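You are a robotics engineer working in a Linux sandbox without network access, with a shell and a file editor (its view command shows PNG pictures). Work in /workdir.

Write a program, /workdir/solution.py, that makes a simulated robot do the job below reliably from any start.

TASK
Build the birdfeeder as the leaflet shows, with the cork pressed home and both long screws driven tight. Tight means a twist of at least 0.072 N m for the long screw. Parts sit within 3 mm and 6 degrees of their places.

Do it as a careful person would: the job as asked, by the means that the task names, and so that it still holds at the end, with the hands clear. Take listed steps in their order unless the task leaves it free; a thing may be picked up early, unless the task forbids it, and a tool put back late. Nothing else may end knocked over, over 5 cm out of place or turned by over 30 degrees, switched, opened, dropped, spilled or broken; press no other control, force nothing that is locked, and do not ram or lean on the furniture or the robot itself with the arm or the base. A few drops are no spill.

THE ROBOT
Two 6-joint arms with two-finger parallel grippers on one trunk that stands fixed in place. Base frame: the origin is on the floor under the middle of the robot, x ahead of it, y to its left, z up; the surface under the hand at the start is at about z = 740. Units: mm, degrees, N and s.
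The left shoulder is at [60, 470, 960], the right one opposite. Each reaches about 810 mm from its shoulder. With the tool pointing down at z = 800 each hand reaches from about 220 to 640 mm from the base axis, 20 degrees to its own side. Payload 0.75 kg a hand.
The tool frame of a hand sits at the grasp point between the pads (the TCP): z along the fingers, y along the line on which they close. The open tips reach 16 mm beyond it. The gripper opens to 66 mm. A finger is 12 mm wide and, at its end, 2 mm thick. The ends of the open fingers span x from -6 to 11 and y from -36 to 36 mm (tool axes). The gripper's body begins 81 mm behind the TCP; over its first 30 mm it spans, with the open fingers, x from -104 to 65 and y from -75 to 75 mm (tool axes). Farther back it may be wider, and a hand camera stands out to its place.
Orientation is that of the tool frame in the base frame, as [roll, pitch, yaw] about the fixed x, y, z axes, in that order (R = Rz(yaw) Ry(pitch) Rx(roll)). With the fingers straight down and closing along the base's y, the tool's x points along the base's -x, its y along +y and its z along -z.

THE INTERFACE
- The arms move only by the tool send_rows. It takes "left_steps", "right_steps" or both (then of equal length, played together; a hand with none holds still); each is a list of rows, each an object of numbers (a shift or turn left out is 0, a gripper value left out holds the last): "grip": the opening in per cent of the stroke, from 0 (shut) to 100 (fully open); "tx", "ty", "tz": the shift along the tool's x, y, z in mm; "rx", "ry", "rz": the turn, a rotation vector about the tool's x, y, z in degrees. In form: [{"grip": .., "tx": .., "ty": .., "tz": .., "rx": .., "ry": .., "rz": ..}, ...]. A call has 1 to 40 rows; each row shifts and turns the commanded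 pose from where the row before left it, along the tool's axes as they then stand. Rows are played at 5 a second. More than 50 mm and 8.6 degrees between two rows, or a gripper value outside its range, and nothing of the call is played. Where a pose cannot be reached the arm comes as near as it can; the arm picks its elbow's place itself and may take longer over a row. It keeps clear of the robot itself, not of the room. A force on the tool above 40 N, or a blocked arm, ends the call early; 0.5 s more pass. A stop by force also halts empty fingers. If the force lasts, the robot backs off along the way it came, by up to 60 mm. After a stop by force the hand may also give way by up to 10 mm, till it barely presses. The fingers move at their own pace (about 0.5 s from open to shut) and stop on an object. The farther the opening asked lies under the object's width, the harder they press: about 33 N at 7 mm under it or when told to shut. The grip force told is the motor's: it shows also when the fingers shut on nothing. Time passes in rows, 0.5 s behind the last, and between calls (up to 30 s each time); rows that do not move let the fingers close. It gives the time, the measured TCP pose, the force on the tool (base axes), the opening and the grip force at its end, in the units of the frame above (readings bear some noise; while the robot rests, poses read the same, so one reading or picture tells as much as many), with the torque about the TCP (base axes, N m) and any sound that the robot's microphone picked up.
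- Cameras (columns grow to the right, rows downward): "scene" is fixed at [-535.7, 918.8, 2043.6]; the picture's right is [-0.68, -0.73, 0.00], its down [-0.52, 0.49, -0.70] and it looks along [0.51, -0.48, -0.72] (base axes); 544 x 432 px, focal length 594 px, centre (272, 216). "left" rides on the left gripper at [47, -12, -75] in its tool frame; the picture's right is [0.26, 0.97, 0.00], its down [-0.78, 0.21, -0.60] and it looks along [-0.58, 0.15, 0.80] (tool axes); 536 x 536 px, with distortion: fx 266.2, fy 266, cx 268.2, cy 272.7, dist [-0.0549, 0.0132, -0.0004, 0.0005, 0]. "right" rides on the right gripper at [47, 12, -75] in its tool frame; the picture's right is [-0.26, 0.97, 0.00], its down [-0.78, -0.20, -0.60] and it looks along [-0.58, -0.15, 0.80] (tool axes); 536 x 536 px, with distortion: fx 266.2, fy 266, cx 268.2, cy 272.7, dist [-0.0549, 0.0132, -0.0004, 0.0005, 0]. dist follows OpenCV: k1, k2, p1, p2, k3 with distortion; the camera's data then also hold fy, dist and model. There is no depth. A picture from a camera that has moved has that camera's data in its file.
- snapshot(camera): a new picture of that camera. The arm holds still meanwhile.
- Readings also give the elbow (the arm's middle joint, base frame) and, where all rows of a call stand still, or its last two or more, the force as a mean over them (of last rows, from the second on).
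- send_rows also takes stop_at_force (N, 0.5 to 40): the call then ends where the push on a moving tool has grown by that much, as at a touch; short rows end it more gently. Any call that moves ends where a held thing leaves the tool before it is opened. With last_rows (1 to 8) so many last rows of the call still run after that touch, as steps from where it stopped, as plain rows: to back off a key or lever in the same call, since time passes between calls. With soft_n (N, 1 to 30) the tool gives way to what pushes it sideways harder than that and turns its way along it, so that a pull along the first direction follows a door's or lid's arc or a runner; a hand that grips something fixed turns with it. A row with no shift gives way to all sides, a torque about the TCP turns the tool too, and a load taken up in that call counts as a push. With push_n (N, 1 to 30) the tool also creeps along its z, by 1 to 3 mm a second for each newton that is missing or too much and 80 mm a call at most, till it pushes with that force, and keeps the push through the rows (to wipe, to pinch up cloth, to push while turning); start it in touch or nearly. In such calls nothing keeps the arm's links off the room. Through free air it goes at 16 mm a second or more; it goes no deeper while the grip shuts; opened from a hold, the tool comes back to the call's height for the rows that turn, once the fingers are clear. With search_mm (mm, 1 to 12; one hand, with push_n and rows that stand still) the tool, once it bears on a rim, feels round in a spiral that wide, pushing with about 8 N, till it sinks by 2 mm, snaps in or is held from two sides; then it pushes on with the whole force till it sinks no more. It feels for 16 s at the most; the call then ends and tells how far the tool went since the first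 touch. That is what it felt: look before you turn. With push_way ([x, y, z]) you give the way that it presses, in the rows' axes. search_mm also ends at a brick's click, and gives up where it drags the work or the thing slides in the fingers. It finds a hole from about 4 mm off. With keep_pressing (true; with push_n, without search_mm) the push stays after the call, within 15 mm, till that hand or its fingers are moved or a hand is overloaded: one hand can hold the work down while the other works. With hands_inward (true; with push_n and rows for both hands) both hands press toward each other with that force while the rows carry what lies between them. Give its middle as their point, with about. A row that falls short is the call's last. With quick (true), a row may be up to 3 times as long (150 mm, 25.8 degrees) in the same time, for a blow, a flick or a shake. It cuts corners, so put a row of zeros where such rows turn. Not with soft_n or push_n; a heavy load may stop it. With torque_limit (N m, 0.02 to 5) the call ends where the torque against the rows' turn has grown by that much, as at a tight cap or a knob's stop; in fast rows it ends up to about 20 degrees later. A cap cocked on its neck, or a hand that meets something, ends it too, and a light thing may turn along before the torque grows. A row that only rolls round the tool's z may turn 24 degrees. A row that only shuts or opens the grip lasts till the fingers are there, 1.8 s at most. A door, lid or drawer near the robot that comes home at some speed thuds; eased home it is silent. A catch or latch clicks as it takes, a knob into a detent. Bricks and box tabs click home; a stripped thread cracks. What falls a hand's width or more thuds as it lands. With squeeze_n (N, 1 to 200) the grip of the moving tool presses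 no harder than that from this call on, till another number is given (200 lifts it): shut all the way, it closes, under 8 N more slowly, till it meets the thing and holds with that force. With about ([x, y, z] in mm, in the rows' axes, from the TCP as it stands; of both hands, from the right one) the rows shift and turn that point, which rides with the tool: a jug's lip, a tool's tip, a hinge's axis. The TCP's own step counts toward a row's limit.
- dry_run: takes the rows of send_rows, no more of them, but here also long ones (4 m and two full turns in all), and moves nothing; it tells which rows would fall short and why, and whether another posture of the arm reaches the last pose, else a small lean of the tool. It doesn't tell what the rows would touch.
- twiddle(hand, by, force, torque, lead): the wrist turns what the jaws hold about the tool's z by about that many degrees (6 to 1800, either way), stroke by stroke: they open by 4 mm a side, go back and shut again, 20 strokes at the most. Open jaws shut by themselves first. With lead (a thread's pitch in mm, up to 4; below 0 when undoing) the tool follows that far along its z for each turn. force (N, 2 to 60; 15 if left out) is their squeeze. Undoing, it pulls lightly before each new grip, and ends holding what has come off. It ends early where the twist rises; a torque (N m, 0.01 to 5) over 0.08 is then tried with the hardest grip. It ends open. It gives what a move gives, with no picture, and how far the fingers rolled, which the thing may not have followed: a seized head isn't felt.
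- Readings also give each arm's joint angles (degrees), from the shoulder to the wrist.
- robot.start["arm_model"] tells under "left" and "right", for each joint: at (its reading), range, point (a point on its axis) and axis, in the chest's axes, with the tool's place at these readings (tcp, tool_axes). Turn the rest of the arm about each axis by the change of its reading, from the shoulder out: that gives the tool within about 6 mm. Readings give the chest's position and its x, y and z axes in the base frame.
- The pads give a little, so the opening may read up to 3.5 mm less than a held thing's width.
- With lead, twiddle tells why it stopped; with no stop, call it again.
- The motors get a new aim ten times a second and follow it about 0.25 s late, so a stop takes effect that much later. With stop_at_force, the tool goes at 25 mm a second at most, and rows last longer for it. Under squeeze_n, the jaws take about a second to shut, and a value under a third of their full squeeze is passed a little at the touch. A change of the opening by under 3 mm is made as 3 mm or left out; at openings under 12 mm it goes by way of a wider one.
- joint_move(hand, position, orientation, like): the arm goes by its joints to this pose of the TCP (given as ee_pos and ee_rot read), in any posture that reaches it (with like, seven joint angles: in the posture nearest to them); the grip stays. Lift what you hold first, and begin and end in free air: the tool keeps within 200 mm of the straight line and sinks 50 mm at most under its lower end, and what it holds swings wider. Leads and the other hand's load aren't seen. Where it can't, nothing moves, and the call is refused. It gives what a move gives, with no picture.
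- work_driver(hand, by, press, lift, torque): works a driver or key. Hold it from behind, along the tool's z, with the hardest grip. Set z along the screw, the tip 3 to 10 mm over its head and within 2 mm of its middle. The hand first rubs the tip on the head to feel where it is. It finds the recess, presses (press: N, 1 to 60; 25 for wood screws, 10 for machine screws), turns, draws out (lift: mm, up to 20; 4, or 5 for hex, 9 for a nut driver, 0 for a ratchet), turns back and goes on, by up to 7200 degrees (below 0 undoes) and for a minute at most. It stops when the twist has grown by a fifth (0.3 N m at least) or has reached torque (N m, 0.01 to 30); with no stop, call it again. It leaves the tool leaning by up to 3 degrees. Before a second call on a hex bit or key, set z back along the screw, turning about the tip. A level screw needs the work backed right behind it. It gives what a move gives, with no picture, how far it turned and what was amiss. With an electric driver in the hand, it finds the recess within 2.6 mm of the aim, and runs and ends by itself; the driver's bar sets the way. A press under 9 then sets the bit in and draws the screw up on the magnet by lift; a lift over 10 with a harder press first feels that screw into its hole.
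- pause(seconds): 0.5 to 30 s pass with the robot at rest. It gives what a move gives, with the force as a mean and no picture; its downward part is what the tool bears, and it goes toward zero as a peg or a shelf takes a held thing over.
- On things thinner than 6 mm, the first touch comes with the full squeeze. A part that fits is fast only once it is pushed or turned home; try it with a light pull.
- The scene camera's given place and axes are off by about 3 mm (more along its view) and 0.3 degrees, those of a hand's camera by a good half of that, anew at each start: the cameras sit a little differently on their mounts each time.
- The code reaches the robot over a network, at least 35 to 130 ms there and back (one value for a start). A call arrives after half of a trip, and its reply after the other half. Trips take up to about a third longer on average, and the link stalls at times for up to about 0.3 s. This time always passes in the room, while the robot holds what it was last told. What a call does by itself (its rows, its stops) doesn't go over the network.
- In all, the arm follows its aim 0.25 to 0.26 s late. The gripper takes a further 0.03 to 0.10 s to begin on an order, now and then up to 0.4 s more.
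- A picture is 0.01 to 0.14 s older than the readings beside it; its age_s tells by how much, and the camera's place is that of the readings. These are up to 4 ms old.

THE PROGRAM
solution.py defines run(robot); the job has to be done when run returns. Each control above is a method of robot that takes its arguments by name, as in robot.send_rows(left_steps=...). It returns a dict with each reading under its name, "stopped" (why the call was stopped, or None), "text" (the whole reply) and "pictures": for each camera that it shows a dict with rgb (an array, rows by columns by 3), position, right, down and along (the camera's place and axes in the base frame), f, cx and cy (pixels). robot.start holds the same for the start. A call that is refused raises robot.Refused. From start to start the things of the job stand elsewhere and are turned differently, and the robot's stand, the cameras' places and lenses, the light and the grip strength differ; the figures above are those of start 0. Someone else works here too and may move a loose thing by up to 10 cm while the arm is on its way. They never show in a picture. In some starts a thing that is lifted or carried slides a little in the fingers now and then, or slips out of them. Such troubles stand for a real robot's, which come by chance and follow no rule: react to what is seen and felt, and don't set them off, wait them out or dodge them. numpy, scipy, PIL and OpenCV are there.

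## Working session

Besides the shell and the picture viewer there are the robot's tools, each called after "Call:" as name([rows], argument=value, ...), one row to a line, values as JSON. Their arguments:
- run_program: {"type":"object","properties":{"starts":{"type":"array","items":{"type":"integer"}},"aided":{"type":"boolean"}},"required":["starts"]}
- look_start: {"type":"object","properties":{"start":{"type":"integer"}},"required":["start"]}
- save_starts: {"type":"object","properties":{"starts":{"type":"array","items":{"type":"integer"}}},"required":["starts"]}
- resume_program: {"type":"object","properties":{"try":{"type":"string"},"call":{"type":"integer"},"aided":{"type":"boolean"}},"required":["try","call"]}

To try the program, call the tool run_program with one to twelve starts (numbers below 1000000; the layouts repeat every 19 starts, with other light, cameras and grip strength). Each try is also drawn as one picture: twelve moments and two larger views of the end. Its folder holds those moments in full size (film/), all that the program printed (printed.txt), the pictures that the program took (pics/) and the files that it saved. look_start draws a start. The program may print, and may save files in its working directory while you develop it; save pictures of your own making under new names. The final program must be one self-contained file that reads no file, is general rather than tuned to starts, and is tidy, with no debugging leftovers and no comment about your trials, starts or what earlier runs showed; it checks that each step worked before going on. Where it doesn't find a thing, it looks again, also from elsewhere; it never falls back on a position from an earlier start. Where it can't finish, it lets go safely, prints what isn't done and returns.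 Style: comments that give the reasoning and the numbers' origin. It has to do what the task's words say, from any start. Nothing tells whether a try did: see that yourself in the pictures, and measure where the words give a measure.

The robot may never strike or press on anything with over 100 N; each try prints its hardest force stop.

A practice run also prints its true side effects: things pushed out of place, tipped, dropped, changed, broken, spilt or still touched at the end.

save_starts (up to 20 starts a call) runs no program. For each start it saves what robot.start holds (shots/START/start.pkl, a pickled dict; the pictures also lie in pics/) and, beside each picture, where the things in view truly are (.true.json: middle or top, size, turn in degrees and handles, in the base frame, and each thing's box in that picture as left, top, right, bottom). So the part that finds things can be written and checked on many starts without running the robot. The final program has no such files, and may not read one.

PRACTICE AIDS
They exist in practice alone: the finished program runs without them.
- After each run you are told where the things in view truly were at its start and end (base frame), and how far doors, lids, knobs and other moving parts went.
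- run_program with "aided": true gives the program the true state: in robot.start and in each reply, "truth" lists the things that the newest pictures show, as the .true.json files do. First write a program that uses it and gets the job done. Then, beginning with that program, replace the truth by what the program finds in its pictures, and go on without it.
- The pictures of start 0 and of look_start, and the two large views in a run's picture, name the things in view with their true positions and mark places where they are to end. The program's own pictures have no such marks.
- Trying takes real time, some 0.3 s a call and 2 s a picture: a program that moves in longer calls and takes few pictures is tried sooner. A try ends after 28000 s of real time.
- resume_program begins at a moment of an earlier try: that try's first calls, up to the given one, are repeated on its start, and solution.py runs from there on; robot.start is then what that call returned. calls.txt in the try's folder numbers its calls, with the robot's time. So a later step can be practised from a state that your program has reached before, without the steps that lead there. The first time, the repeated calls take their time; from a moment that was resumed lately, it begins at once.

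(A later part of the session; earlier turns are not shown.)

```bash
cd /workdir; wc -l src/*; cat src/m_job.py
```

```text
   103 src/a_geom.py
   145 src/b_shape.py
   142 src/c_parts.py
   254 src/d_arm.py
   229 src/e_view.py
   145 src/f_hand.py
    84 src/g_space.py
   139 src/h_bench.py
   127 src/i_find.py
   202 src/j_survey.py
   205 src/k_plan.py
   332 src/l_moves.py
   392 src/m_job.py
  2499 total


# ----------------------------------------------------------------------------
# The job.
# ----------------------------------------------------------------------------
# The base is where neither arm reaches all of it, so it is drawn near, with its ridge across the
# robot's front: there the left arm reaches both gables' seats and the right arm the roof's.
SITE = np.array([338.0, 30.0])
TIGHT = 0.072            # N m, as the task asks
WRIST_FRICTION = 0.12    # N m; with nothing to resist, the wrist's twist reads up to 0.08
FOOTPRINT = Shape([box(-110, 110, -107.3, 107.3, 0, 28, False)], step=8)


class Job(Handling):
    def __init__(self, robot):
        super().__init__(robot)
        self.fast = []        # the cork once it is home, and the screws once they are tight
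        self.holster = None   # the driver's pose in its block

    def loose(self):
        return [t for t in self.bench.things if t.parent is None and t.kind in SEATS]

    def seats(self, kind, feeder=None):
        feeder = self.feeder(kind) if feeder is None else feeder
        taken = [t.seat for t in self.bench.of(kind) if t.seat is not None]
        free = [seat for seat in SEATS[kind] if all(np.linalg.norm((seat - other)[:3, 3]) > 10 for other in taken)]
        shorts = (22, 30, 40, 52) if kind is SCREW else (0,)
        return [Goal(feeder @ seat @ likeness, kind.entry, seat, likeness, short, short / 20)
                for seat in free for likeness in likenesses(kind) for short in shorts]

    def spots(self, thing, way=()):
        """Free places on the table, off the base's way, from which a hand can later take the thing to its seat."""
        kind, at = thing.kind, thing.pose()[:2, 3]
        seats, onward = self.seats(kind, way[-1] if way else None), []
        for hand, grasp in itertools.product(self.bench.hands, grasps(kind)):
            cost = grasp.cost + min(strain(hand, shifted(seat.T @ grasp.T, (seat.entry + HOVER) * EZ)) for seat in seats)
            if cost < 8 and not grasp.rough:
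                onward.append((cost, hand, grasp))
        onward = sorted(onward, key=lambda option: option[0])[:40]
        solids = self.bench.solids([thing]) + [(FOOTPRINT, T) for T in way]
        grid = [np.array([x, y]) for x in range(265, 581, 35) for y in range(-440, 521, 40)]
        goals = []
        for xy, yaw in itertools.product(grid, range(0, kind.symmetry, 45)):
            T = flat(*xy, TABLE, yaw) @ kind.rests[0]
            if all(gap(thing.shape, T, *solid, 25) >= 25 for solid in solids):
                later = min((cost + strain(hand, T @ grasp.T) for cost, hand, grasp in onward), default=0)
                goals.append(Goal(T, 0, cost=later + np.linalg.norm(xy - at) / 200 + (max(310 - xy[0], 0) / 40) ** 2))
        goals.sort(key=lambda goal: goal.cost)
        return [Goal(goal.T @ likeness, 0, cost=goal.cost) for goal in goals[:120] for likeness in likenesses(kind)]

    def recover(self):
        """After trouble: notes what has left the fingers, and draws the hands back from what they touch."""
        for hand in self.bench.hands:
            thing = hand.held
            if thing and not hand.grasp.holds(hand.width):
                thing.pass_to(None, spread(10, 10))
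                thing.lost, hand.held = True, None
            if self.bench.space(hand, postures=[]).room(hand.q, hand.width, hand.load()) < 10:
                hand.go(shifted(hand.pose(), 30 * EZ) if hand.held else hand.standoff(hand.pose(), 40), touch=True)

    def persist(self, what, done, step, tries=8):
        """Repeats a step, which goes on from however things then stand, till done() holds."""
        for _ in range(tries):
            if done():
                return
            checkpoint(self, what)  # DEV
            try:
                for thing in self.bench.things:
                    if thing.lost:
                        self.survey.find_again(thing)
                if not done():
                    step()
            except Trouble as trouble:
                print(f'{what}: {trouble}')
                note('TROUBLE', what, trouble)  # DEV
                self.recover()
        if not done():
            raise Trouble(f'gave up on {what}')

    def move(self, thing, goals):
        """Takes the thing, if it is not held yet, to one of the goals; False if no grasp serves for any."""
        chosen = plan(self.bench, thing, goals)
        if chosen:
            hand, grasp, goal = chosen
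            if hand.held is None:
                self.take(hand, thing, grasp)
            if hand.held is thing:
                (self.set_down if goal.seat is None else self.seat)(hand, goal)
        return bool(chosen)

    def fit(self, kind):
        """Seats one more part of the kind; one that no grasp takes there directly goes by way of the table."""
        waiting = [t for t in self.bench.of(kind) if t.seat is None]
        thing = min(waiting, key=lambda t: -t.pose()[0, 3])

        def step():
            if not self.move(thing, self.seats(kind)) and not self.move(thing, self.spots(thing)):
                raise Trouble('it is out of reach')

        self.persist(f'the {kind.name}', lambda: thing.seat is not None, step)

    def fit_all(self, kind):
        while any(thing.seat is None for thing in self.bench.of(kind)):
            self.fit(kind)

    def ways(self):
        """Ways for the base to a site, as (cost, poses, loose things in the way); the cheapest is returned."""
        start, loose = self.base.pose(), self.loose()
        fixed = self.bench.solids(loose + [self.base])
        margins = [min(6, gap(FOOTPRINT, start, *solid) - 1) for solid in fixed]
        nearest = wrap(-90 - yaw_of(start), 180)
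        options = []
        for dx, dy, turned, bend, (begin, end) in itertools.product(
                (-10, 0, 10, 25), range(-50, 31, 10), [nearest] + [nearest - math.copysign(180, nearest)] * (abs(nearest) > 50),
                ((0, 0), (0, -40), (0, 40), (-50, 0)), ((0, 1), (0, 0.5), (0.5, 1))[:3 if abs(nearest) > 15 else 1]):
            cost = (dx / 12) ** 2 + (dy / 20) ** 2 + abs(turned) / 60 + np.abs(bend).sum() / 80 + 0.3 * (end - begin < 1)
            options.append((cost, SITE + (dx, dy), turned, np.array(bend), begin, end))
        best = (math.inf, None, None)
        for cost, site, turned, bend, begin, end in sorted(options, key=lambda option: option[0]):
            if cost >= best[0]:
                break
            way = [flat(*start[:2, 3] + t * (site - start[:2, 3]) + 4 * t * (1 - t) * bend, TABLE,
                        yaw_of(start) + turned * np.clip((t - begin) / (end - begin), 0, 1)) for t in np.linspace(0, 1, 15)[1:]]
            onward = [shifted(way[-1], -by * EY) for by in (60, 120, 180)]
            if all(gap(FOOTPRINT, T, *solid, 6) >= margin for T in way[::-1] + onward for solid, margin in zip(fixed, margins)):
                blocking = [t for t in loose if any(gap(FOOTPRINT, T, t.shape, t.pose(), 12) < 12 for T in way)]
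                cost += sum(1 if t.kind is WEDGE else 4 for t in blocking)
                if cost < best[0]:
                    best = (cost, way, blocking)
        if best[1] is None:
            raise Trouble('there is no free way for the base')
        note('way', best[0], best[1][-1][:2, 3], [t.kind.name for t in best[2]])  # DEV
        return best[1:]

    def drag(self, way):
        """Takes the base by a wall and slides it as far along the way as one grasp allows."""
        options = []
        for hand in self.bench.hands:
            planner = Planner(self.bench, hand, self.base)
            for grasp in grasps(BASE):
                strains = [strain(hand, T @ grasp.T) for T in [self.base.pose()] + way]
                joints = [hand.joints_for(T @ grasp.T) for T in [self.base.pose()] + way]
                count = next((k for k, q in enumerate(joints) if q is None or k and np.abs(q - joints[k - 1]).max() > 40), len(joints)) - 1
                if count > 0:
                    # Pulled off its line of travel, the base twists in the fingers.
                    lever = np.cross(unit(way[-1][:3, 3] - self.base.pose()[:3, 3]), self.base.pose()[:3, :3] @ grasp.T[:3, 3])[2]
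                    cost = grasp.cost + max(strains[:count + 1]) + (lever / 50) ** 2 + (len(way) - count) + 8 * (count < len(way))
                    options.append((cost, planner, grasp, count))
        best, least = None, math.inf
        for cost, planner, grasp, count in sorted(options, key=lambda option: option[0]):
            if cost < least:
                last = way[count - 1] @ grasp.T
                cost += planner.taking(grasp) + planner.crowding(
                    planner.after, [(T @ grasp.T, grasp.opening, ()) for T in way[count - 1::-3]]
                    + [(planner.hand.standoff(last, grasp.depth + 10), grasp.opening, ())])
            if cost < least:
                best, least = (planner.hand, grasp, count), cost
        if best is None:
            raise Trouble('the base is out of reach')
        hand, grasp, count = best
        note('drag', hand.name, least, grasp.T[:3, 3], count)  # DEV
        self.bench.make_way(hand, [hand.joints_for(T @ grasp.T) for T in way[count - 1::-3]])
        if self.reach_for(hand, self.base, grasp):
            self.close_on(hand, self.base, grasp)
            hand.held = None
            try:
                path = [hand.joints_for(T @ inv(self.base.T), 1.0) for T in way[:count]]
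                hand.follow([q for q in path if q is not None], STEADY, touch=True)
            finally:
                hand.held = self.base
                self.let_go(hand, None, spread(1, 1))
                T = self.base.pose()
                self.base.put(None, flat(*T[:2, 3], TABLE, yaw_of(T)), lying(BASE, 4, 3))
            self.base.lost = not self.look([hand], self.base)
            note('dragged', self.base.T[:3, 3], yaw_of(self.base.T))  # DEV

    def base_near(self):
        T = self.base.pose()
        dx, dy = T[:2, 3] - SITE
        return not self.base.lost and -18 < dx < 32 and -58 < dy < 38 and abs(wrap(yaw_of(T) + 90, 180)) < 7

    def bring_base(self):
        def step():
            way, blocking = self.ways()
            blocking = [hand.held for hand in self.bench.hands if hand.held] + sorted(blocking, key=lambda t: t.kind is not WEDGE)
            if not blocking:
                self.drag(way)
            elif not (blocking[0].kind is WEDGE and self.move(blocking[0], self.seats(WEDGE))):
                if not self.move(blocking[0], self.spots(blocking[0], way)):
                    raise Trouble(f'the {blocking[0].kind.name} is in the way and out of reach')

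        self.persist('the base', self.base_near, step, 14)

    def touch(self, thing, touches, shove=np.zeros(3)):
        """Brings the fingers' ends to the best of some poses at the thing, from which they can also go on
        by the shove. Returns that hand and pose, or None if the thing was not where it was thought."""
        options = [(touch.cost + max(strain(hand, shifted(thing.pose() @ touch.T, by)) for by in (shove, 20 * EZ)), hand, touch)
                   for hand in self.bench.hands if hand.held is None for touch in touches]
        planners, best, least = {hand: Planner(self.bench, hand, thing) for hand in self.bench.hands}, None, 60.0
        for cost, hand, touch in sorted(options, key=lambda option: option[0]):
            if cost < least:
                poses = [shifted(thing.pose() @ touch.T, share * shove) for share in (0.33, 0.67, 1)]
                cost += planners[hand].taking(touch) + planners[hand].crowding(planners[hand].after, [(T, touch.opening, ()) for T in poses])
            if cost < least:
                best, least = (hand, touch), cost
        if best is None:
            raise Trouble(f'the {thing.kind.name} is out of reach')
        note('touch', best[0].name, least, tw(inv(DOWN_T) @ best[1].T)[3:])  # DEV
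        self.bench.make_way(best[0], [best[0].joints_for(shifted(thing.pose() @ best[1].T, shove))])
        return best if self.reach_for(best[0], thing, best[1]) else None

    def press(self, hand, force):
        """Presses straight down; tells whether something snapped. The robot's own pressing ends at 30 N. For
        more, the hand is sent 60 mm down, which the force stop cuts short at some 50 N."""
        way = hand.firm_way()
        if force <= 30:
            reply = hand.send([{}] * 12, push_n=force, push_way=way.tolist())
        else:
            reply = hand.send([dict(zip(('tx', 'ty', 'tz'), (force / 8 * way).tolist()))] * 8)
        note('press', force, reply['stopped'], reply[hand.name + '_force'])  # DEV
        hand.withdraw(-35 * way)
        return 'snap' in (reply.get('heard') or '')

    def press_cork(self):
        """The cork snaps as it goes home, and the loose roof may slide under the push."""
        (cork,), (roof,) = self.bench.of(CORK), self.bench.of(ROOF)
        touches = [Grasp((0, 0, 26 + 5 * abs(math.sin(pitch * DEG))), yaw, pitch, 0, 14, 14, 12, cost=(pitch / 12) ** 2)
                   for yaw in range(0, 360, 30) for pitch in range(-30, 31, 10)]
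        forces = iter((30, 50, 60, 70, 70, 70))

        def step():
            self.fit_all(ROOF)
            hand, touch = self.touch(cork, touches) or (None, None)
            if hand:
                force = next(forces)
                snapped = self.press(hand, force)
                hand.go(hand.standoff(hand.pose(), 30), width=OPENING)
                self.belief.loosen(roof.block, lying(ROOF, 2, 1))
                self.belief.loosen(cork.block, spread((0.5, 0.5, 2), (2, 2, 0.1)))
                self.review(roof, self.base, cork)
                # Home, the cap's underside lies on the ridge; vision then has it within a millimetre.
                proud = (cork.T - inv(roof.seat) @ cork.seat)[2, 3]
                note('pressed', snapped, proud, tw(inv(roof.seat) @ roof.T))  # DEV
                if snapped or force > 50 and proud < 1:
                    self.fast.append(cork)
                if misfit(roof.shape, roof.T, roof.seat).max() > 1.8:
                    roof.seat = None

        self.persist('pressing the cork', lambda: cork in self.fast, step, 5)
        self.fit_all(ROOF)

    def heads(self, screw, shove=np.zeros(3)):
        """The driver's poses on the screw's head."""
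        head = flat(*apply(screw.pose(), (0, 0, SCREW_LENGTH)) + shove)
        return [Goal(head @ flat(0, 0, 0, yaw), 0, np.eye(4), flat(0, 0, 0, yaw), kept=True) for yaw in range(0, 360, 30)]

    def short_of_reach(self, limit):
        """How far the feeder has to go to the right for the right arm to stand the driver on both screws
        within that limit of strain."""
        hand, grasp = self.bench.right, grasps(DRIVER)[0]
        for by in range(0, 300, 5):
            hovers = [[shifted(goal.T @ grasp.T, HOVER * EZ) for goal in self.heads(screw, -by * EY)] for screw in self.bench.of(SCREW)]
            if all(min(strain(hand, T) for T in poses) < limit for poses in hovers):
                return by
        raise Trouble('the driver cannot reach the screws')

    def push_feeder(self):
        """Both open fingers push low on the end wall, which keeps the feeder straight."""
        def step():
            end = math.copysign(1, self.base.pose()[1, 0])
            touches = [Grasp((end * 119, 0, 14), 90 + 90 * end * s, s * pitch, 0, OPENING, OPENING, 20, cost=-2)
                       for s in SIGNS for pitch in (35, 45, 55)]
            distance = self.short_of_reach(0.2)
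            shove = -end * self.base.pose()[:3, 0]
            hand, touch = self.touch(self.base, touches, (distance + 7) * shove) or (None, None)
            if hand:
                start = self.base.pose()
                try:
                    hand.go(shifted(start @ touch.T, (distance + 7) * shove), STEADY / 2, touch=True)
                finally:
                    gone = max((hand.pose() - start @ touch.T)[:3, 3] @ shove - 7, 0)
                    self.base.put(None, shifted(start, gone * shove), lying(BASE, 4, 3))
                hand.go(hand.standoff(hand.pose(), 75))
                self.base.lost = not self.look([hand], self.base)
                note('pushed', self.base.T[:3, 3], yaw_of(self.base.T))  # DEV

        self.persist('pushing the feeder', lambda: not self.base.lost and self.short_of_reach(0.9) == 0, step, 4)

    def run_driver(self, approach):
        """The driver runs while its bit is pressed on, at some 250 degrees a second, till its clutch slips.
        The wrist then bears the screw's twist; tells whether that is enough."""
        hand = approach.hand
        way = hand.firm_way(hand.held.T[:3, 3])
        try:
            for _ in range(10):
                reply = hand.send([{}] * 10, push_n=8, push_way=way.tolist())
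                note('drive', reply['stopped'], reply[hand.name + '_wrist_torque'], reply[hand.name + '_force'], tw(inv(approach.place()) @ hand.held.pose()))  # DEV
                if reply['stopped'] or approach.miss() > 6:
                    return False
                if reply[hand.name + '_wrist_torque'][2] > TIGHT + WRIST_FRICTION and approach.height() < -4:
                    return True
            return False
        finally:
            hand.withdraw(-35 * way)

    def drive(self, screw):
        (driver,), (roof,), (hanger,) = (self.bench.of(kind) for kind in (DRIVER, ROOF, HANGER))

        def head():
            return flat(*apply(screw.pose(), (0, 0, SCREW_LENGTH)))

        def step():
            chosen = plan(self.bench, driver, self.heads(screw))
            if chosen is None:
                raise Trouble('the driver cannot reach')
            hand, grasp, goal = chosen
            if hand.held is None:
                self.take(hand, driver, grasp)
            if hand.held is driver:
                approach = Approach(self, hand, goal, head, [self.base, roof, hanger, screw])
                approach.align(5, 1.2)
                approach.observe()
                approach.align(4, 1.0)
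                approach.go(-3)
                if self.run_driver(approach):
                    self.fast.append(screw)
                else:
                    self.belief.loosen(screw.block, spread((0.5, 0.5, 2), (0.1, 0.1, 0.1)))

        self.persist('driving a screw', lambda: screw in self.fast, step, 5)

    def put_driver_back(self):
        (driver,), (block,) = self.bench.of(DRIVER), self.bench.of(DRIVER_BLOCK)

        def step():
            hand = driver.parent
            Approach(self, hand, Goal(block.pose() @ self.holster, DRIVER.entry, self.holster), block.pose, [block]).lower()
            self.let_go(hand, block, spread(0.6, 0.5))

        self.persist('putting the driver back', lambda: driver.parent not in self.bench.hands, step, 4)

    def drive_screws(self):
        self.push_feeder()
        for screw in self.bench.of(SCREW):
            self.belief.loosen(screw.block, spread((0.1, 0.1, 0.5), (0.3, 0.3, 0.1)))
            self.review(screw, *self.bench.of(HANGER), *self.bench.of(ROOF))
            note('head', tw(inv(screw.seat) @ screw.T), sds(self.belief.doubt(self.base, screw)))  # DEV
        self.holster = self.bench.of(DRIVER)[0].T
        for screw in sorted(self.bench.of(SCREW), key=lambda screw: screw.pose()[1, 3]):
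            self.drive(screw)
        self.put_driver_back()

    def take_stock(self):
        self.survey.take_stock()
        self.base = self.survey.base

    def clear_hands(self):
        """Whatever is still held goes back to its block or onto a free place of the table."""
        for hand in self.bench.hands:
            thing = hand.held
            try:
                if thing and thing.kind is DRIVER:
                    self.put_driver_back()
                elif thing:
                    self.persist(f'setting the {thing.kind.name} down', lambda: hand.held is None,
                                 lambda: self.move(thing, self.spots(thing)), 3)
                self.bench.park(hand)
            except Trouble as trouble:
                print(f'Not clear: {trouble}')

    def run(self):
        steps = [('finding the kit', self.take_stock), ('placing the base', self.bring_base)]
        for kind in SEATS:
            steps.append((f'fitting the {kind.name}', functools.partial(self.fit_all, kind)))
            if kind is CORK:
                steps.append(('pressing the cork', self.press_cork))
        steps.append(('driving the screws', self.drive_screws))
        steps = steps[getattr(self, 'stage', 0):]  # DEV
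        try:
            while steps:
                steps[0][1]()
                steps.pop(0)
                self.stage = getattr(self, 'stage', 0) + 1  # DEV
        except Trouble as trouble:
            print(f'Stopped: {trouble}. Not done: ' + ', '.join(name for name, _ in steps) + '.')
        self.clear_hands()
        if not steps:
            print('The birdfeeder is built.')


def run(robot):
    Job(robot).run()
```

```bash
cd /workdir; cat src/l_moves.py
```

```text
# ----------------------------------------------------------------------------
# Setting a held part in. Seats leave half a millimetre of play and the arms scatter by more, so a
# part goes in as by hand: tilted and off to one side, one corner first, which then slides to the
# seat's wall and leads the rest. The arm's springiness keeps the forces at a few newtons.
# ----------------------------------------------------------------------------
# For each kind: its long axis, the height below which it is safely in, and its poses over the seat as
# (shift along, shift across at the low end and at the high end, height of each end, roll in degrees).
STROKES = {
    WEDGE: (EX, 3.8, ((3, 2.5, 2.5, 12, 19, 3), (3, 2.5, 2.5, 5.5, 12.5, 3), (-3, 2.5, 2.5, 5.5, 12.5, 3),
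                      (-2, 2.5, 2.5, 2, 2, 3), (-1, -3, -3, 2, 2, 3), (0, 0, 0, 0, 0, 0))),
    PERCH: (EX, 5.0, ((3.5, 0, 0, 13, 22, 0), (3.5, 0, 0, 4, 13, 0), (-3.5, 0, 0, 4, 13, 0), (-2, 0, 0, 1, 2, 0),
                      (0, 0, 0, 0, 0, 0))),
    GABLE: (EY, 3.0, ((3, 2.5, 2.5, 12, 19.5, 3), (3, 2.5, 2.5, 6, 13.5, 3), (3, -3, -3, 5.5, 13, 3),
                      (-3, -1, -1, 5, 12.5, 1.5), (-2, 0, 0, 2, 4, 0), (0, 0, 0, -2, -2, 0))),
    # A gable leans outward under a tenth of a newton and falls back by itself. So each end of a pane is
    # lowered clear of its gable, pushed against the face beside the groove, and swept sideways till the
    # groove falls onto it. The first end pushes its gable 7 mm out of the way to let the second down.
    PANE: (EX, 63.0, ((9, 3.5, 3.5, 78, 92, 0), (9, 3.5, 3.5, 63, 80, 0), (2, 3.5, 3.5, 63, 80, 0), (2, -3.5, 0, 63, 80, 0),
                      (-8, 0, 4, 62, 79, 0), (-8, 0, 4, 60, 62, 0), (-1, 0, 4, 60, 61, 0), (-1, 0, -4, 60, 60, 0),
                      (0, 0, 0, 57, 57, 0))),
}


def offset(T, wanted):
    """How a pose lies against the wanted one: the shift in the room's axes, and the turn in degrees."""
    return T[:3, 3] - wanted[:3, 3], to_twist(T @ inv(wanted))[3:] / DEG


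def misfit(shape, T, wanted):
    """The largest shift of the shape's lowest corners, along each of the wanted pose's axes."""
    foot = shape.corners[shape.corners[:, 2] < shape.corners[:, 2].min() + 7]
    return np.abs(apply(inv(wanted) @ T, foot) - foot).max(0)


class Approach:
    """A held thing over its seat, which is given in the pose that frame() tells; the supports are the
    things that this pose rests on. Where it can, the other hand comes to watch from the side."""

    def __init__(self, handling, hand, goal, frame, supports):
        self.handling, self.hand, self.thing, self.goal = handling, hand, hand.held, goal
        self.frame, self.supports = frame, supports
        bench, watcher = handling.bench, handling.bench.other(hand)
        hover, lowest = self.tool(self.over(goal.entry + HOVER)), self.tool(self.over(goal.short))
        postures = [None if T is None else hand.joints_for(T)
                    for T in (hover, lowest, hand.standoff(lowest, hand.grasp.depth + 45))]
        bench.make_way(hand, postures)
        bench.travel(hand, postures[0])
        T = self.over(goal.entry + 3)
        nearest = min(supports[1:] or supports, key=lambda support: np.linalg.norm((support.pose() - T)[:3, 3]))
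        points = watch_points(bench, watcher, self.thing, T, nearest, [q for q in postures if q is not None])
        self.eyes = [hand, watcher] if bench.visit(watcher, [q for _, q in points[:8]]) else [hand]
        self.observe()

    def place(self, move=np.eye(4)):
        return self.frame() @ self.goal.seat @ move @ self.goal.likeness

    def over(self, height, aside=(0, 0)):
        return self.place(pose((*aside, height)))

    def tool(self, T):
        return T @ inv(self.thing.T)

    def height(self):
        return (self.thing.pose() - self.place())[2, 3]

    def miss(self, aside=(0, 0)):
        """How far the thing's tip, or the worse of its screw holes, is off its line."""
        points = [(s * GABLE_X * (self.thing.kind in (ROOF, HANGER)), 0, 0) for s in SIGNS]
        return np.linalg.norm((apply(self.thing.pose(), points) - apply(self.over(0, aside), points))[:, :2], axis=1).max()

    def observe(self):
        seen = self.handling.look(self.eyes, *self.supports, self.thing)
        note('  off', tw(inv(self.place()) @ self.thing.pose()), 'sd', sds(self.thing.belief.doubt(self.supports[0], self.thing)))  # DEV
        if not seen:
            raise Trouble(f'the {self.thing.kind.name} does not show in the hand')

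    def go(self, height, aside=(0, 0), speed=SLOW, touch=True):
        self.hand.go(self.tool(self.over(height, aside)), speed, touch=touch)
        note('  go', height, tw(inv(self.over(height)) @ self.thing.pose()))  # DEV

    def align(self, height, tolerance, aside=(0, 0)):
        """Up to three moves through free air, each of which also improves the hand's trim."""
        for _ in range(3):
            if abs(self.height() - height) < 2.5 and self.miss(aside) < tolerance:
                return
            self.go(height, aside, touch=False)

    def touched(self):
        """After a touch the base may have slid a little."""
        if self.supports[0].kind is BASE:
            self.thing.belief.loosen(self.supports[0].block, lying(BASE, 1.2, 0.6) * (1, 1, 0, 0, 0, 1))
        self.observe()

    def splay(self):
        """The gables' outward lean in all, in degrees; a pane's end that has missed its groove makes 3.5 or more."""
        return -sum(to_twist(inv(t.seat) @ t.T)[4] for t in self.supports if t.kind is GABLE) / DEG

    def stroke(self, sign):
        axis, _, rows = STROKES[self.thing.kind]
        along, across, length = sign * axis, np.cross(EZ, axis), 2 * self.thing.shape.half @ axis
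        poses = []
        for shift, low_y, high_y, low_z, high_z, roll in rows:
            low, high = across * low_y + EZ * low_z, across * high_y + EZ * high_z
            axes = turn(np.cross(along, high - low), 1 / DEG / length) @ turn(np.cross(across, EZ), roll)
            poses.append(self.tool(self.place(pose(shift * along + (low + high) / 2, axes))))
        return poses

    def slide_in(self):
        """Either end may go first: the one that is easier on the arm, and the other after a failure."""
        hand, thing = self.hand, self.thing
        signs = sorted(SIGNS, key=lambda sign: strain(hand, self.stroke(sign)[0]))
        signs = [sign for sign in signs if strain(hand, self.stroke(sign)[0]) < 10] or signs[:1]
        for attempt in range(4):
            sign = signs[attempt % len(signs)]
            hand.go(self.stroke(sign)[0], STEADY / 2)
            self.observe()
            self.handling.settle(hand, lambda: self.stroke(sign)[0], 1.8, 2)
            hand.trace(self.stroke(sign)[1:])
            self.touched()
            note('  splay', self.splay())  # DEV
            if misfit(thing.shape, thing.pose(), self.over(min(self.height(), 0)))[2] < STROKES[thing.kind][1] and self.splay() < 2:
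                return
            hand.go(shifted(hand.pose(), (self.goal.entry + 8 - self.height()) * EZ), STEADY / 2, touch=True)
        raise Trouble(f'the {thing.kind.name} does not go in')

    def lay_on(self):
        """Nothing guides roof and hanger along the ridge, and sliding them would tilt the gables. They are
        set down and lifted again till their holes are within the screws' play, 1.5 mm, of their line."""
        self.go(5, touch=False)
        self.observe()
        for attempt in range(8):
            tolerance = 1.4 + 0.1 * attempt
            self.align(4, tolerance)
            self.go(-2)
            if self.miss() < tolerance:
                self.touched()
                if self.miss() < tolerance + 0.2 and self.height() < 2.5:
                    return
        raise Trouble(f'the {self.thing.kind.name} does not lie true')

    def peck(self, top, bottom, tolerance=1.2):
        """Lowers a shaft from just over a hole's rim. Where it stops on the rim, it is lifted and tried
        again, later with its aim moved round by a millimetre."""
        for attempt in range(12):
            aside = (attempt > 2) * (0.7 + 0.05 * attempt) * np.array([math.cos(2.4 * attempt), math.sin(2.4 * attempt)])
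            self.align(top, tolerance, aside)
            if attempt % 3 == 0:
                self.observe()
                self.align(top, tolerance, aside)
            self.go(bottom, aside)
            if self.height() < bottom + 3:
                return
        raise Trouble(f'the {self.thing.kind.name} does not go in')

    def sink(self):
        """The rest of the way down a groove or hole, in steps that keep a jam's force under 25 N."""
        for height in np.linspace(self.height(), self.goal.short, 2 + int((self.height() - self.goal.short) / 25))[1:]:
            self.go(height, speed=STEADY / 2)
            if self.height() > height + 6:
                raise Trouble(f'the {self.thing.kind.name} sticks')

    def lower(self):
        kind, entry = self.thing.kind, self.goal.entry
        if kind in STROKES:
            self.slide_in()
            if kind is PANE:
                self.sink()
        elif kind in (ROOF, HANGER):
            self.lay_on()
        elif kind is CORK:
            self.peck(entry + 3, entry - 7, 2.0)
        else:
            self.peck(entry + 3, entry - 7)
            if kind is SCREW:
                # Under hanger and roof, 20 mm down, comes the gable's rim, which stands true on the base.
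                self.frame = self.supports[0].pose
                self.peck(entry - 17, entry - 27)
            self.sink()


# ----------------------------------------------------------------------------
# Handling: taking a thing, carrying it and letting go, each step checked by eye.
# ----------------------------------------------------------------------------
class Handling:
    def __init__(self, robot):
        self.bench = Bench(robot)
        self.survey = Survey(self.bench)
        self.belief, self.base = self.bench.belief, None

    def upset(self, thing):
        """The covariance of what may have befallen a thing unnoticed: a slide in the fingers, a tilt in its
        seat, a nudge on the table."""
        if thing.parent in self.bench.hands:
            return scatter_about(inv(thing.T) @ pose(thing.parent.grasp.contact), spread((3, 0.3, 3), (1.5, 5, 1.5)))
        if thing.kind is SCREW and thing.parent is self.base:
            return np.diag(np.square(spread((0.3, 0.3, 6), (0.4, 0.4, 0.1))))
        if thing.seat is None:
            return np.diag(np.square(lying(thing.kind, 6, 4) if thing.parent is None else spread(2.5, 2)))
        if thing.kind in (GABLE, ROOF, HANGER):
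            return np.diag(np.square(spread(0.3, (0.3, 3, 0.3)) if thing.kind is GABLE else lying(thing.kind, 3, 2)))
        return None

    def look(self, eyes, *things):
        """A picture from each of these hands. What a thing rests in is measured before it; tells whether the
        last thing was seen."""
        views = [self.bench.snap(hand) for hand in eyes]
        order = [carrier for thing in things for carrier in reversed(thing.carriers()) if isinstance(carrier, Thing)]
        return {thing: self.bench.measure(views, thing, self.upset(thing)) for thing in dict.fromkeys(order)}[things[-1]]

    def review(self, thing, anchor, *others):
        """Looks at a thing from where an empty hand sees it best against the anchor; tells whether it shows."""
        hands = [hand for hand in self.bench.hands if hand.held is None]
        points = {hand: watch_points(self.bench, hand, thing, thing.pose(), anchor)[:8] for hand in hands}
        for hand in sorted(hands, key=lambda hand: points[hand][0][0] if points[hand] else math.inf):
            if self.bench.visit(hand, [q for _, q in points[hand]]) and self.look([hand], anchor, *others, thing):
                return True
        return False

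    def settle(self, hand, target, tolerance, tries=3):
        """Small moves till the fingers' ends are within the tolerance of where target() has them."""
        for _ in range(tries):
            error = apply(hand.pose(), TIP) - apply(target(), TIP)
            note('  settle', error)  # DEV
            if np.linalg.norm(error / tolerance) < 1:
                return
            hand.go(target(), SLOW)

    def reach_for(self, hand, thing, grasp):
        """Brings the open fingers round the thing. False if it was not where the plan had it."""
        planned = thing.pose() @ grasp.T

        def target():
            return thing.pose() @ grasp.T

        def still_there():
            if not self.look([hand], thing):
                thing.lost = True
            shift, turned = offset(target(), planned)
            return not thing.lost and np.linalg.norm(shift) < 14 and np.linalg.norm(turned) < 9

        postures = [hand.joints_for(T) for T in (hand.standoff(planned, grasp.depth + LOOK), planned)]
        self.bench.make_way(hand, postures)
        self.bench.travel(hand, postures[0], OPENING)
        if not still_there():
            return False
        hand.go(hand.standoff(target(), grasp.depth), width=grasp.opening)
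        if not still_there():
            return False
        self.settle(hand, lambda: hand.standoff(target(), grasp.depth), (3, 3, 5))
        hand.go(target(), STEADY / 2)
        self.settle(hand, target, (2.5, 2.5, 1.2 if thing.kind in (WEDGE, PERCH, CORK, HANGER) else 2.5))
        return True

    def close_on(self, hand, thing, grasp):
        """The pads centre the thing and turn its faces to theirs."""
        width = hand.open_to(0)
        note('grip', thing.kind.name, width, tw(inv(grasp.T) @ inv(thing.pose()) @ hand.pose()))  # DEV
        if not grasp.holds(width):
            hand.open_to(grasp.opening)
            thing.lost = True
            raise Trouble(f'the grasp missed the {thing.kind.name}')
        contact = grasp.T @ pose(grasp.contact)
        thing.pass_to(hand, scatter_about(contact, spread((0.4, 3, 0.4), (3, 0.7, 4))))
        squared = adjoint(inv(contact))
        self.belief.learn(hand, thing, inv(grasp.T), squared.T @ np.diag(spread((30, 0.2, 30), (2, 30, 0.4)) ** -2.0) @ squared)
        hand.held, hand.grasp, thing.seat = thing, grasp, None

    def take(self, hand, thing, grasp):
        if self.reach_for(hand, thing, grasp):
            self.close_on(hand, thing, grasp)
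            hand.go(shifted(hand.pose(), thing.kind.lift * EZ), STEADY / 2, touch=True)
            self.look([hand], thing)

    def let_go(self, hand, parent, deviations):
        """The aim is first taken back to where the hand is, or it would spring forward as it opens."""
        thing, grasp = hand.held, hand.grasp
        hand.play([hand.aim_for(hand.q)])
        thing.pass_to(parent, deviations)
        hand.held = None
        hand.open_to(min(grasp.opening, grasp.size + 10))
        start = hand.pose()
        backs = [hand.standoff(start, grasp.depth + more) for more in (10, 25, 45)]
        hand.go(next((back for back in reversed(backs) if back is not None), None))
        hand.open_to(OPENING)

    def set_down(self, hand, goal):
        """Puts the held thing on the table."""
        thing = hand.held
        postures = [hand.joints_for(shifted(goal.T, height * EZ) @ inv(thing.T)) for height in (HOVER, 0)]
        self.bench.make_way(hand, postures)
        self.bench.travel(hand, postures[0])
        self.look([hand], thing)
        hand.go(shifted(goal.T, -1.5 * EZ) @ inv(thing.T), STEADY / 2, touch=True)
        self.let_go(hand, None, spread(1, 1))
        T = thing.pose()
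        thing.put(None, flat(*T[:2, 3], TABLE, yaw_of(T)) @ thing.kind.rests[0], lying(thing.kind, 3, 3))
        thing.lost = not self.look([hand], thing)

    def anchors(self, kind):
        """The seated parts that a part of that kind rests on or passes through."""
        kinds = {PANE: [GABLE], ROOF: [GABLE], CORK: [ROOF], HANGER: [ROOF], SCREW: [ROOF, HANGER]}.get(kind, [])
        return [thing for thing in self.bench.things if thing.kind in kinds and thing.seat is not None]

    def feeder(self, kind):
        """The base's pose as it counts for that kind. Roof and hanger lie loose and a little off: the cork
        goes with the roof, hanger and screws midway between all the holes that have to line up."""
        frames = [a.pose() @ inv(a.seat) for a in self.anchors(kind) if a.kind is not GABLE]
        frames += [self.base.pose()] * (kind is not CORK or not frames)
        ends = np.mean([apply(T, [(s * GABLE_X, 0, RIDGE) for s in SIGNS]) for T in frames], 0)
        return flat(*ends.mean(0)[:2], self.base.pose()[2, 3], heading(ends[1] - ends[0]))

    def seat(self, hand, goal):
        """Sets the held part in, lets go, and looks whether it sits. The cork stands proud till it is
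        pressed, and a screw till it is driven."""
        thing, kind = hand.held, hand.held.kind
        approach = Approach(self, hand, goal, lambda: self.feeder(kind), [self.base] + self.anchors(kind))
        approach.lower()
        wanted = inv(self.base.pose()) @ approach.place()
        self.let_go(hand, approach.supports[-1] if kind is CORK else self.base, spread(0.6, 0.5))
        if kind is SCREW:
            thing.put(self.base, shifted(wanted, -EZ), spread((0.3, 0.3, 1.2), (0.4, 0.4, 0.1)))
        elif kind in STROKES:
            thing.put(self.base, wanted, spread((0.4, 0.4, 0.3), 0.3))
        seen = self.look(approach.eyes, *approach.supports, thing) or self.review(thing, approach.supports[-1], *approach.supports)
        miss = misfit(thing.shape, thing.pose(), approach.place())
        note('seated?', thing.kind.name, miss, tw(inv(self.base.pose() @ goal.seat @ goal.likeness) @ thing.pose()))  # DEV
        if not seen:
            thing.lost = True
        elif (miss < {CORK: (3, 3, 11), SCREW: (3, 3, 18)}.get(kind, 2.5)).all() and (kind is not PANE or approach.splay() < 2.5):
            thing.seat = goal.seat @ goal.likeness
```

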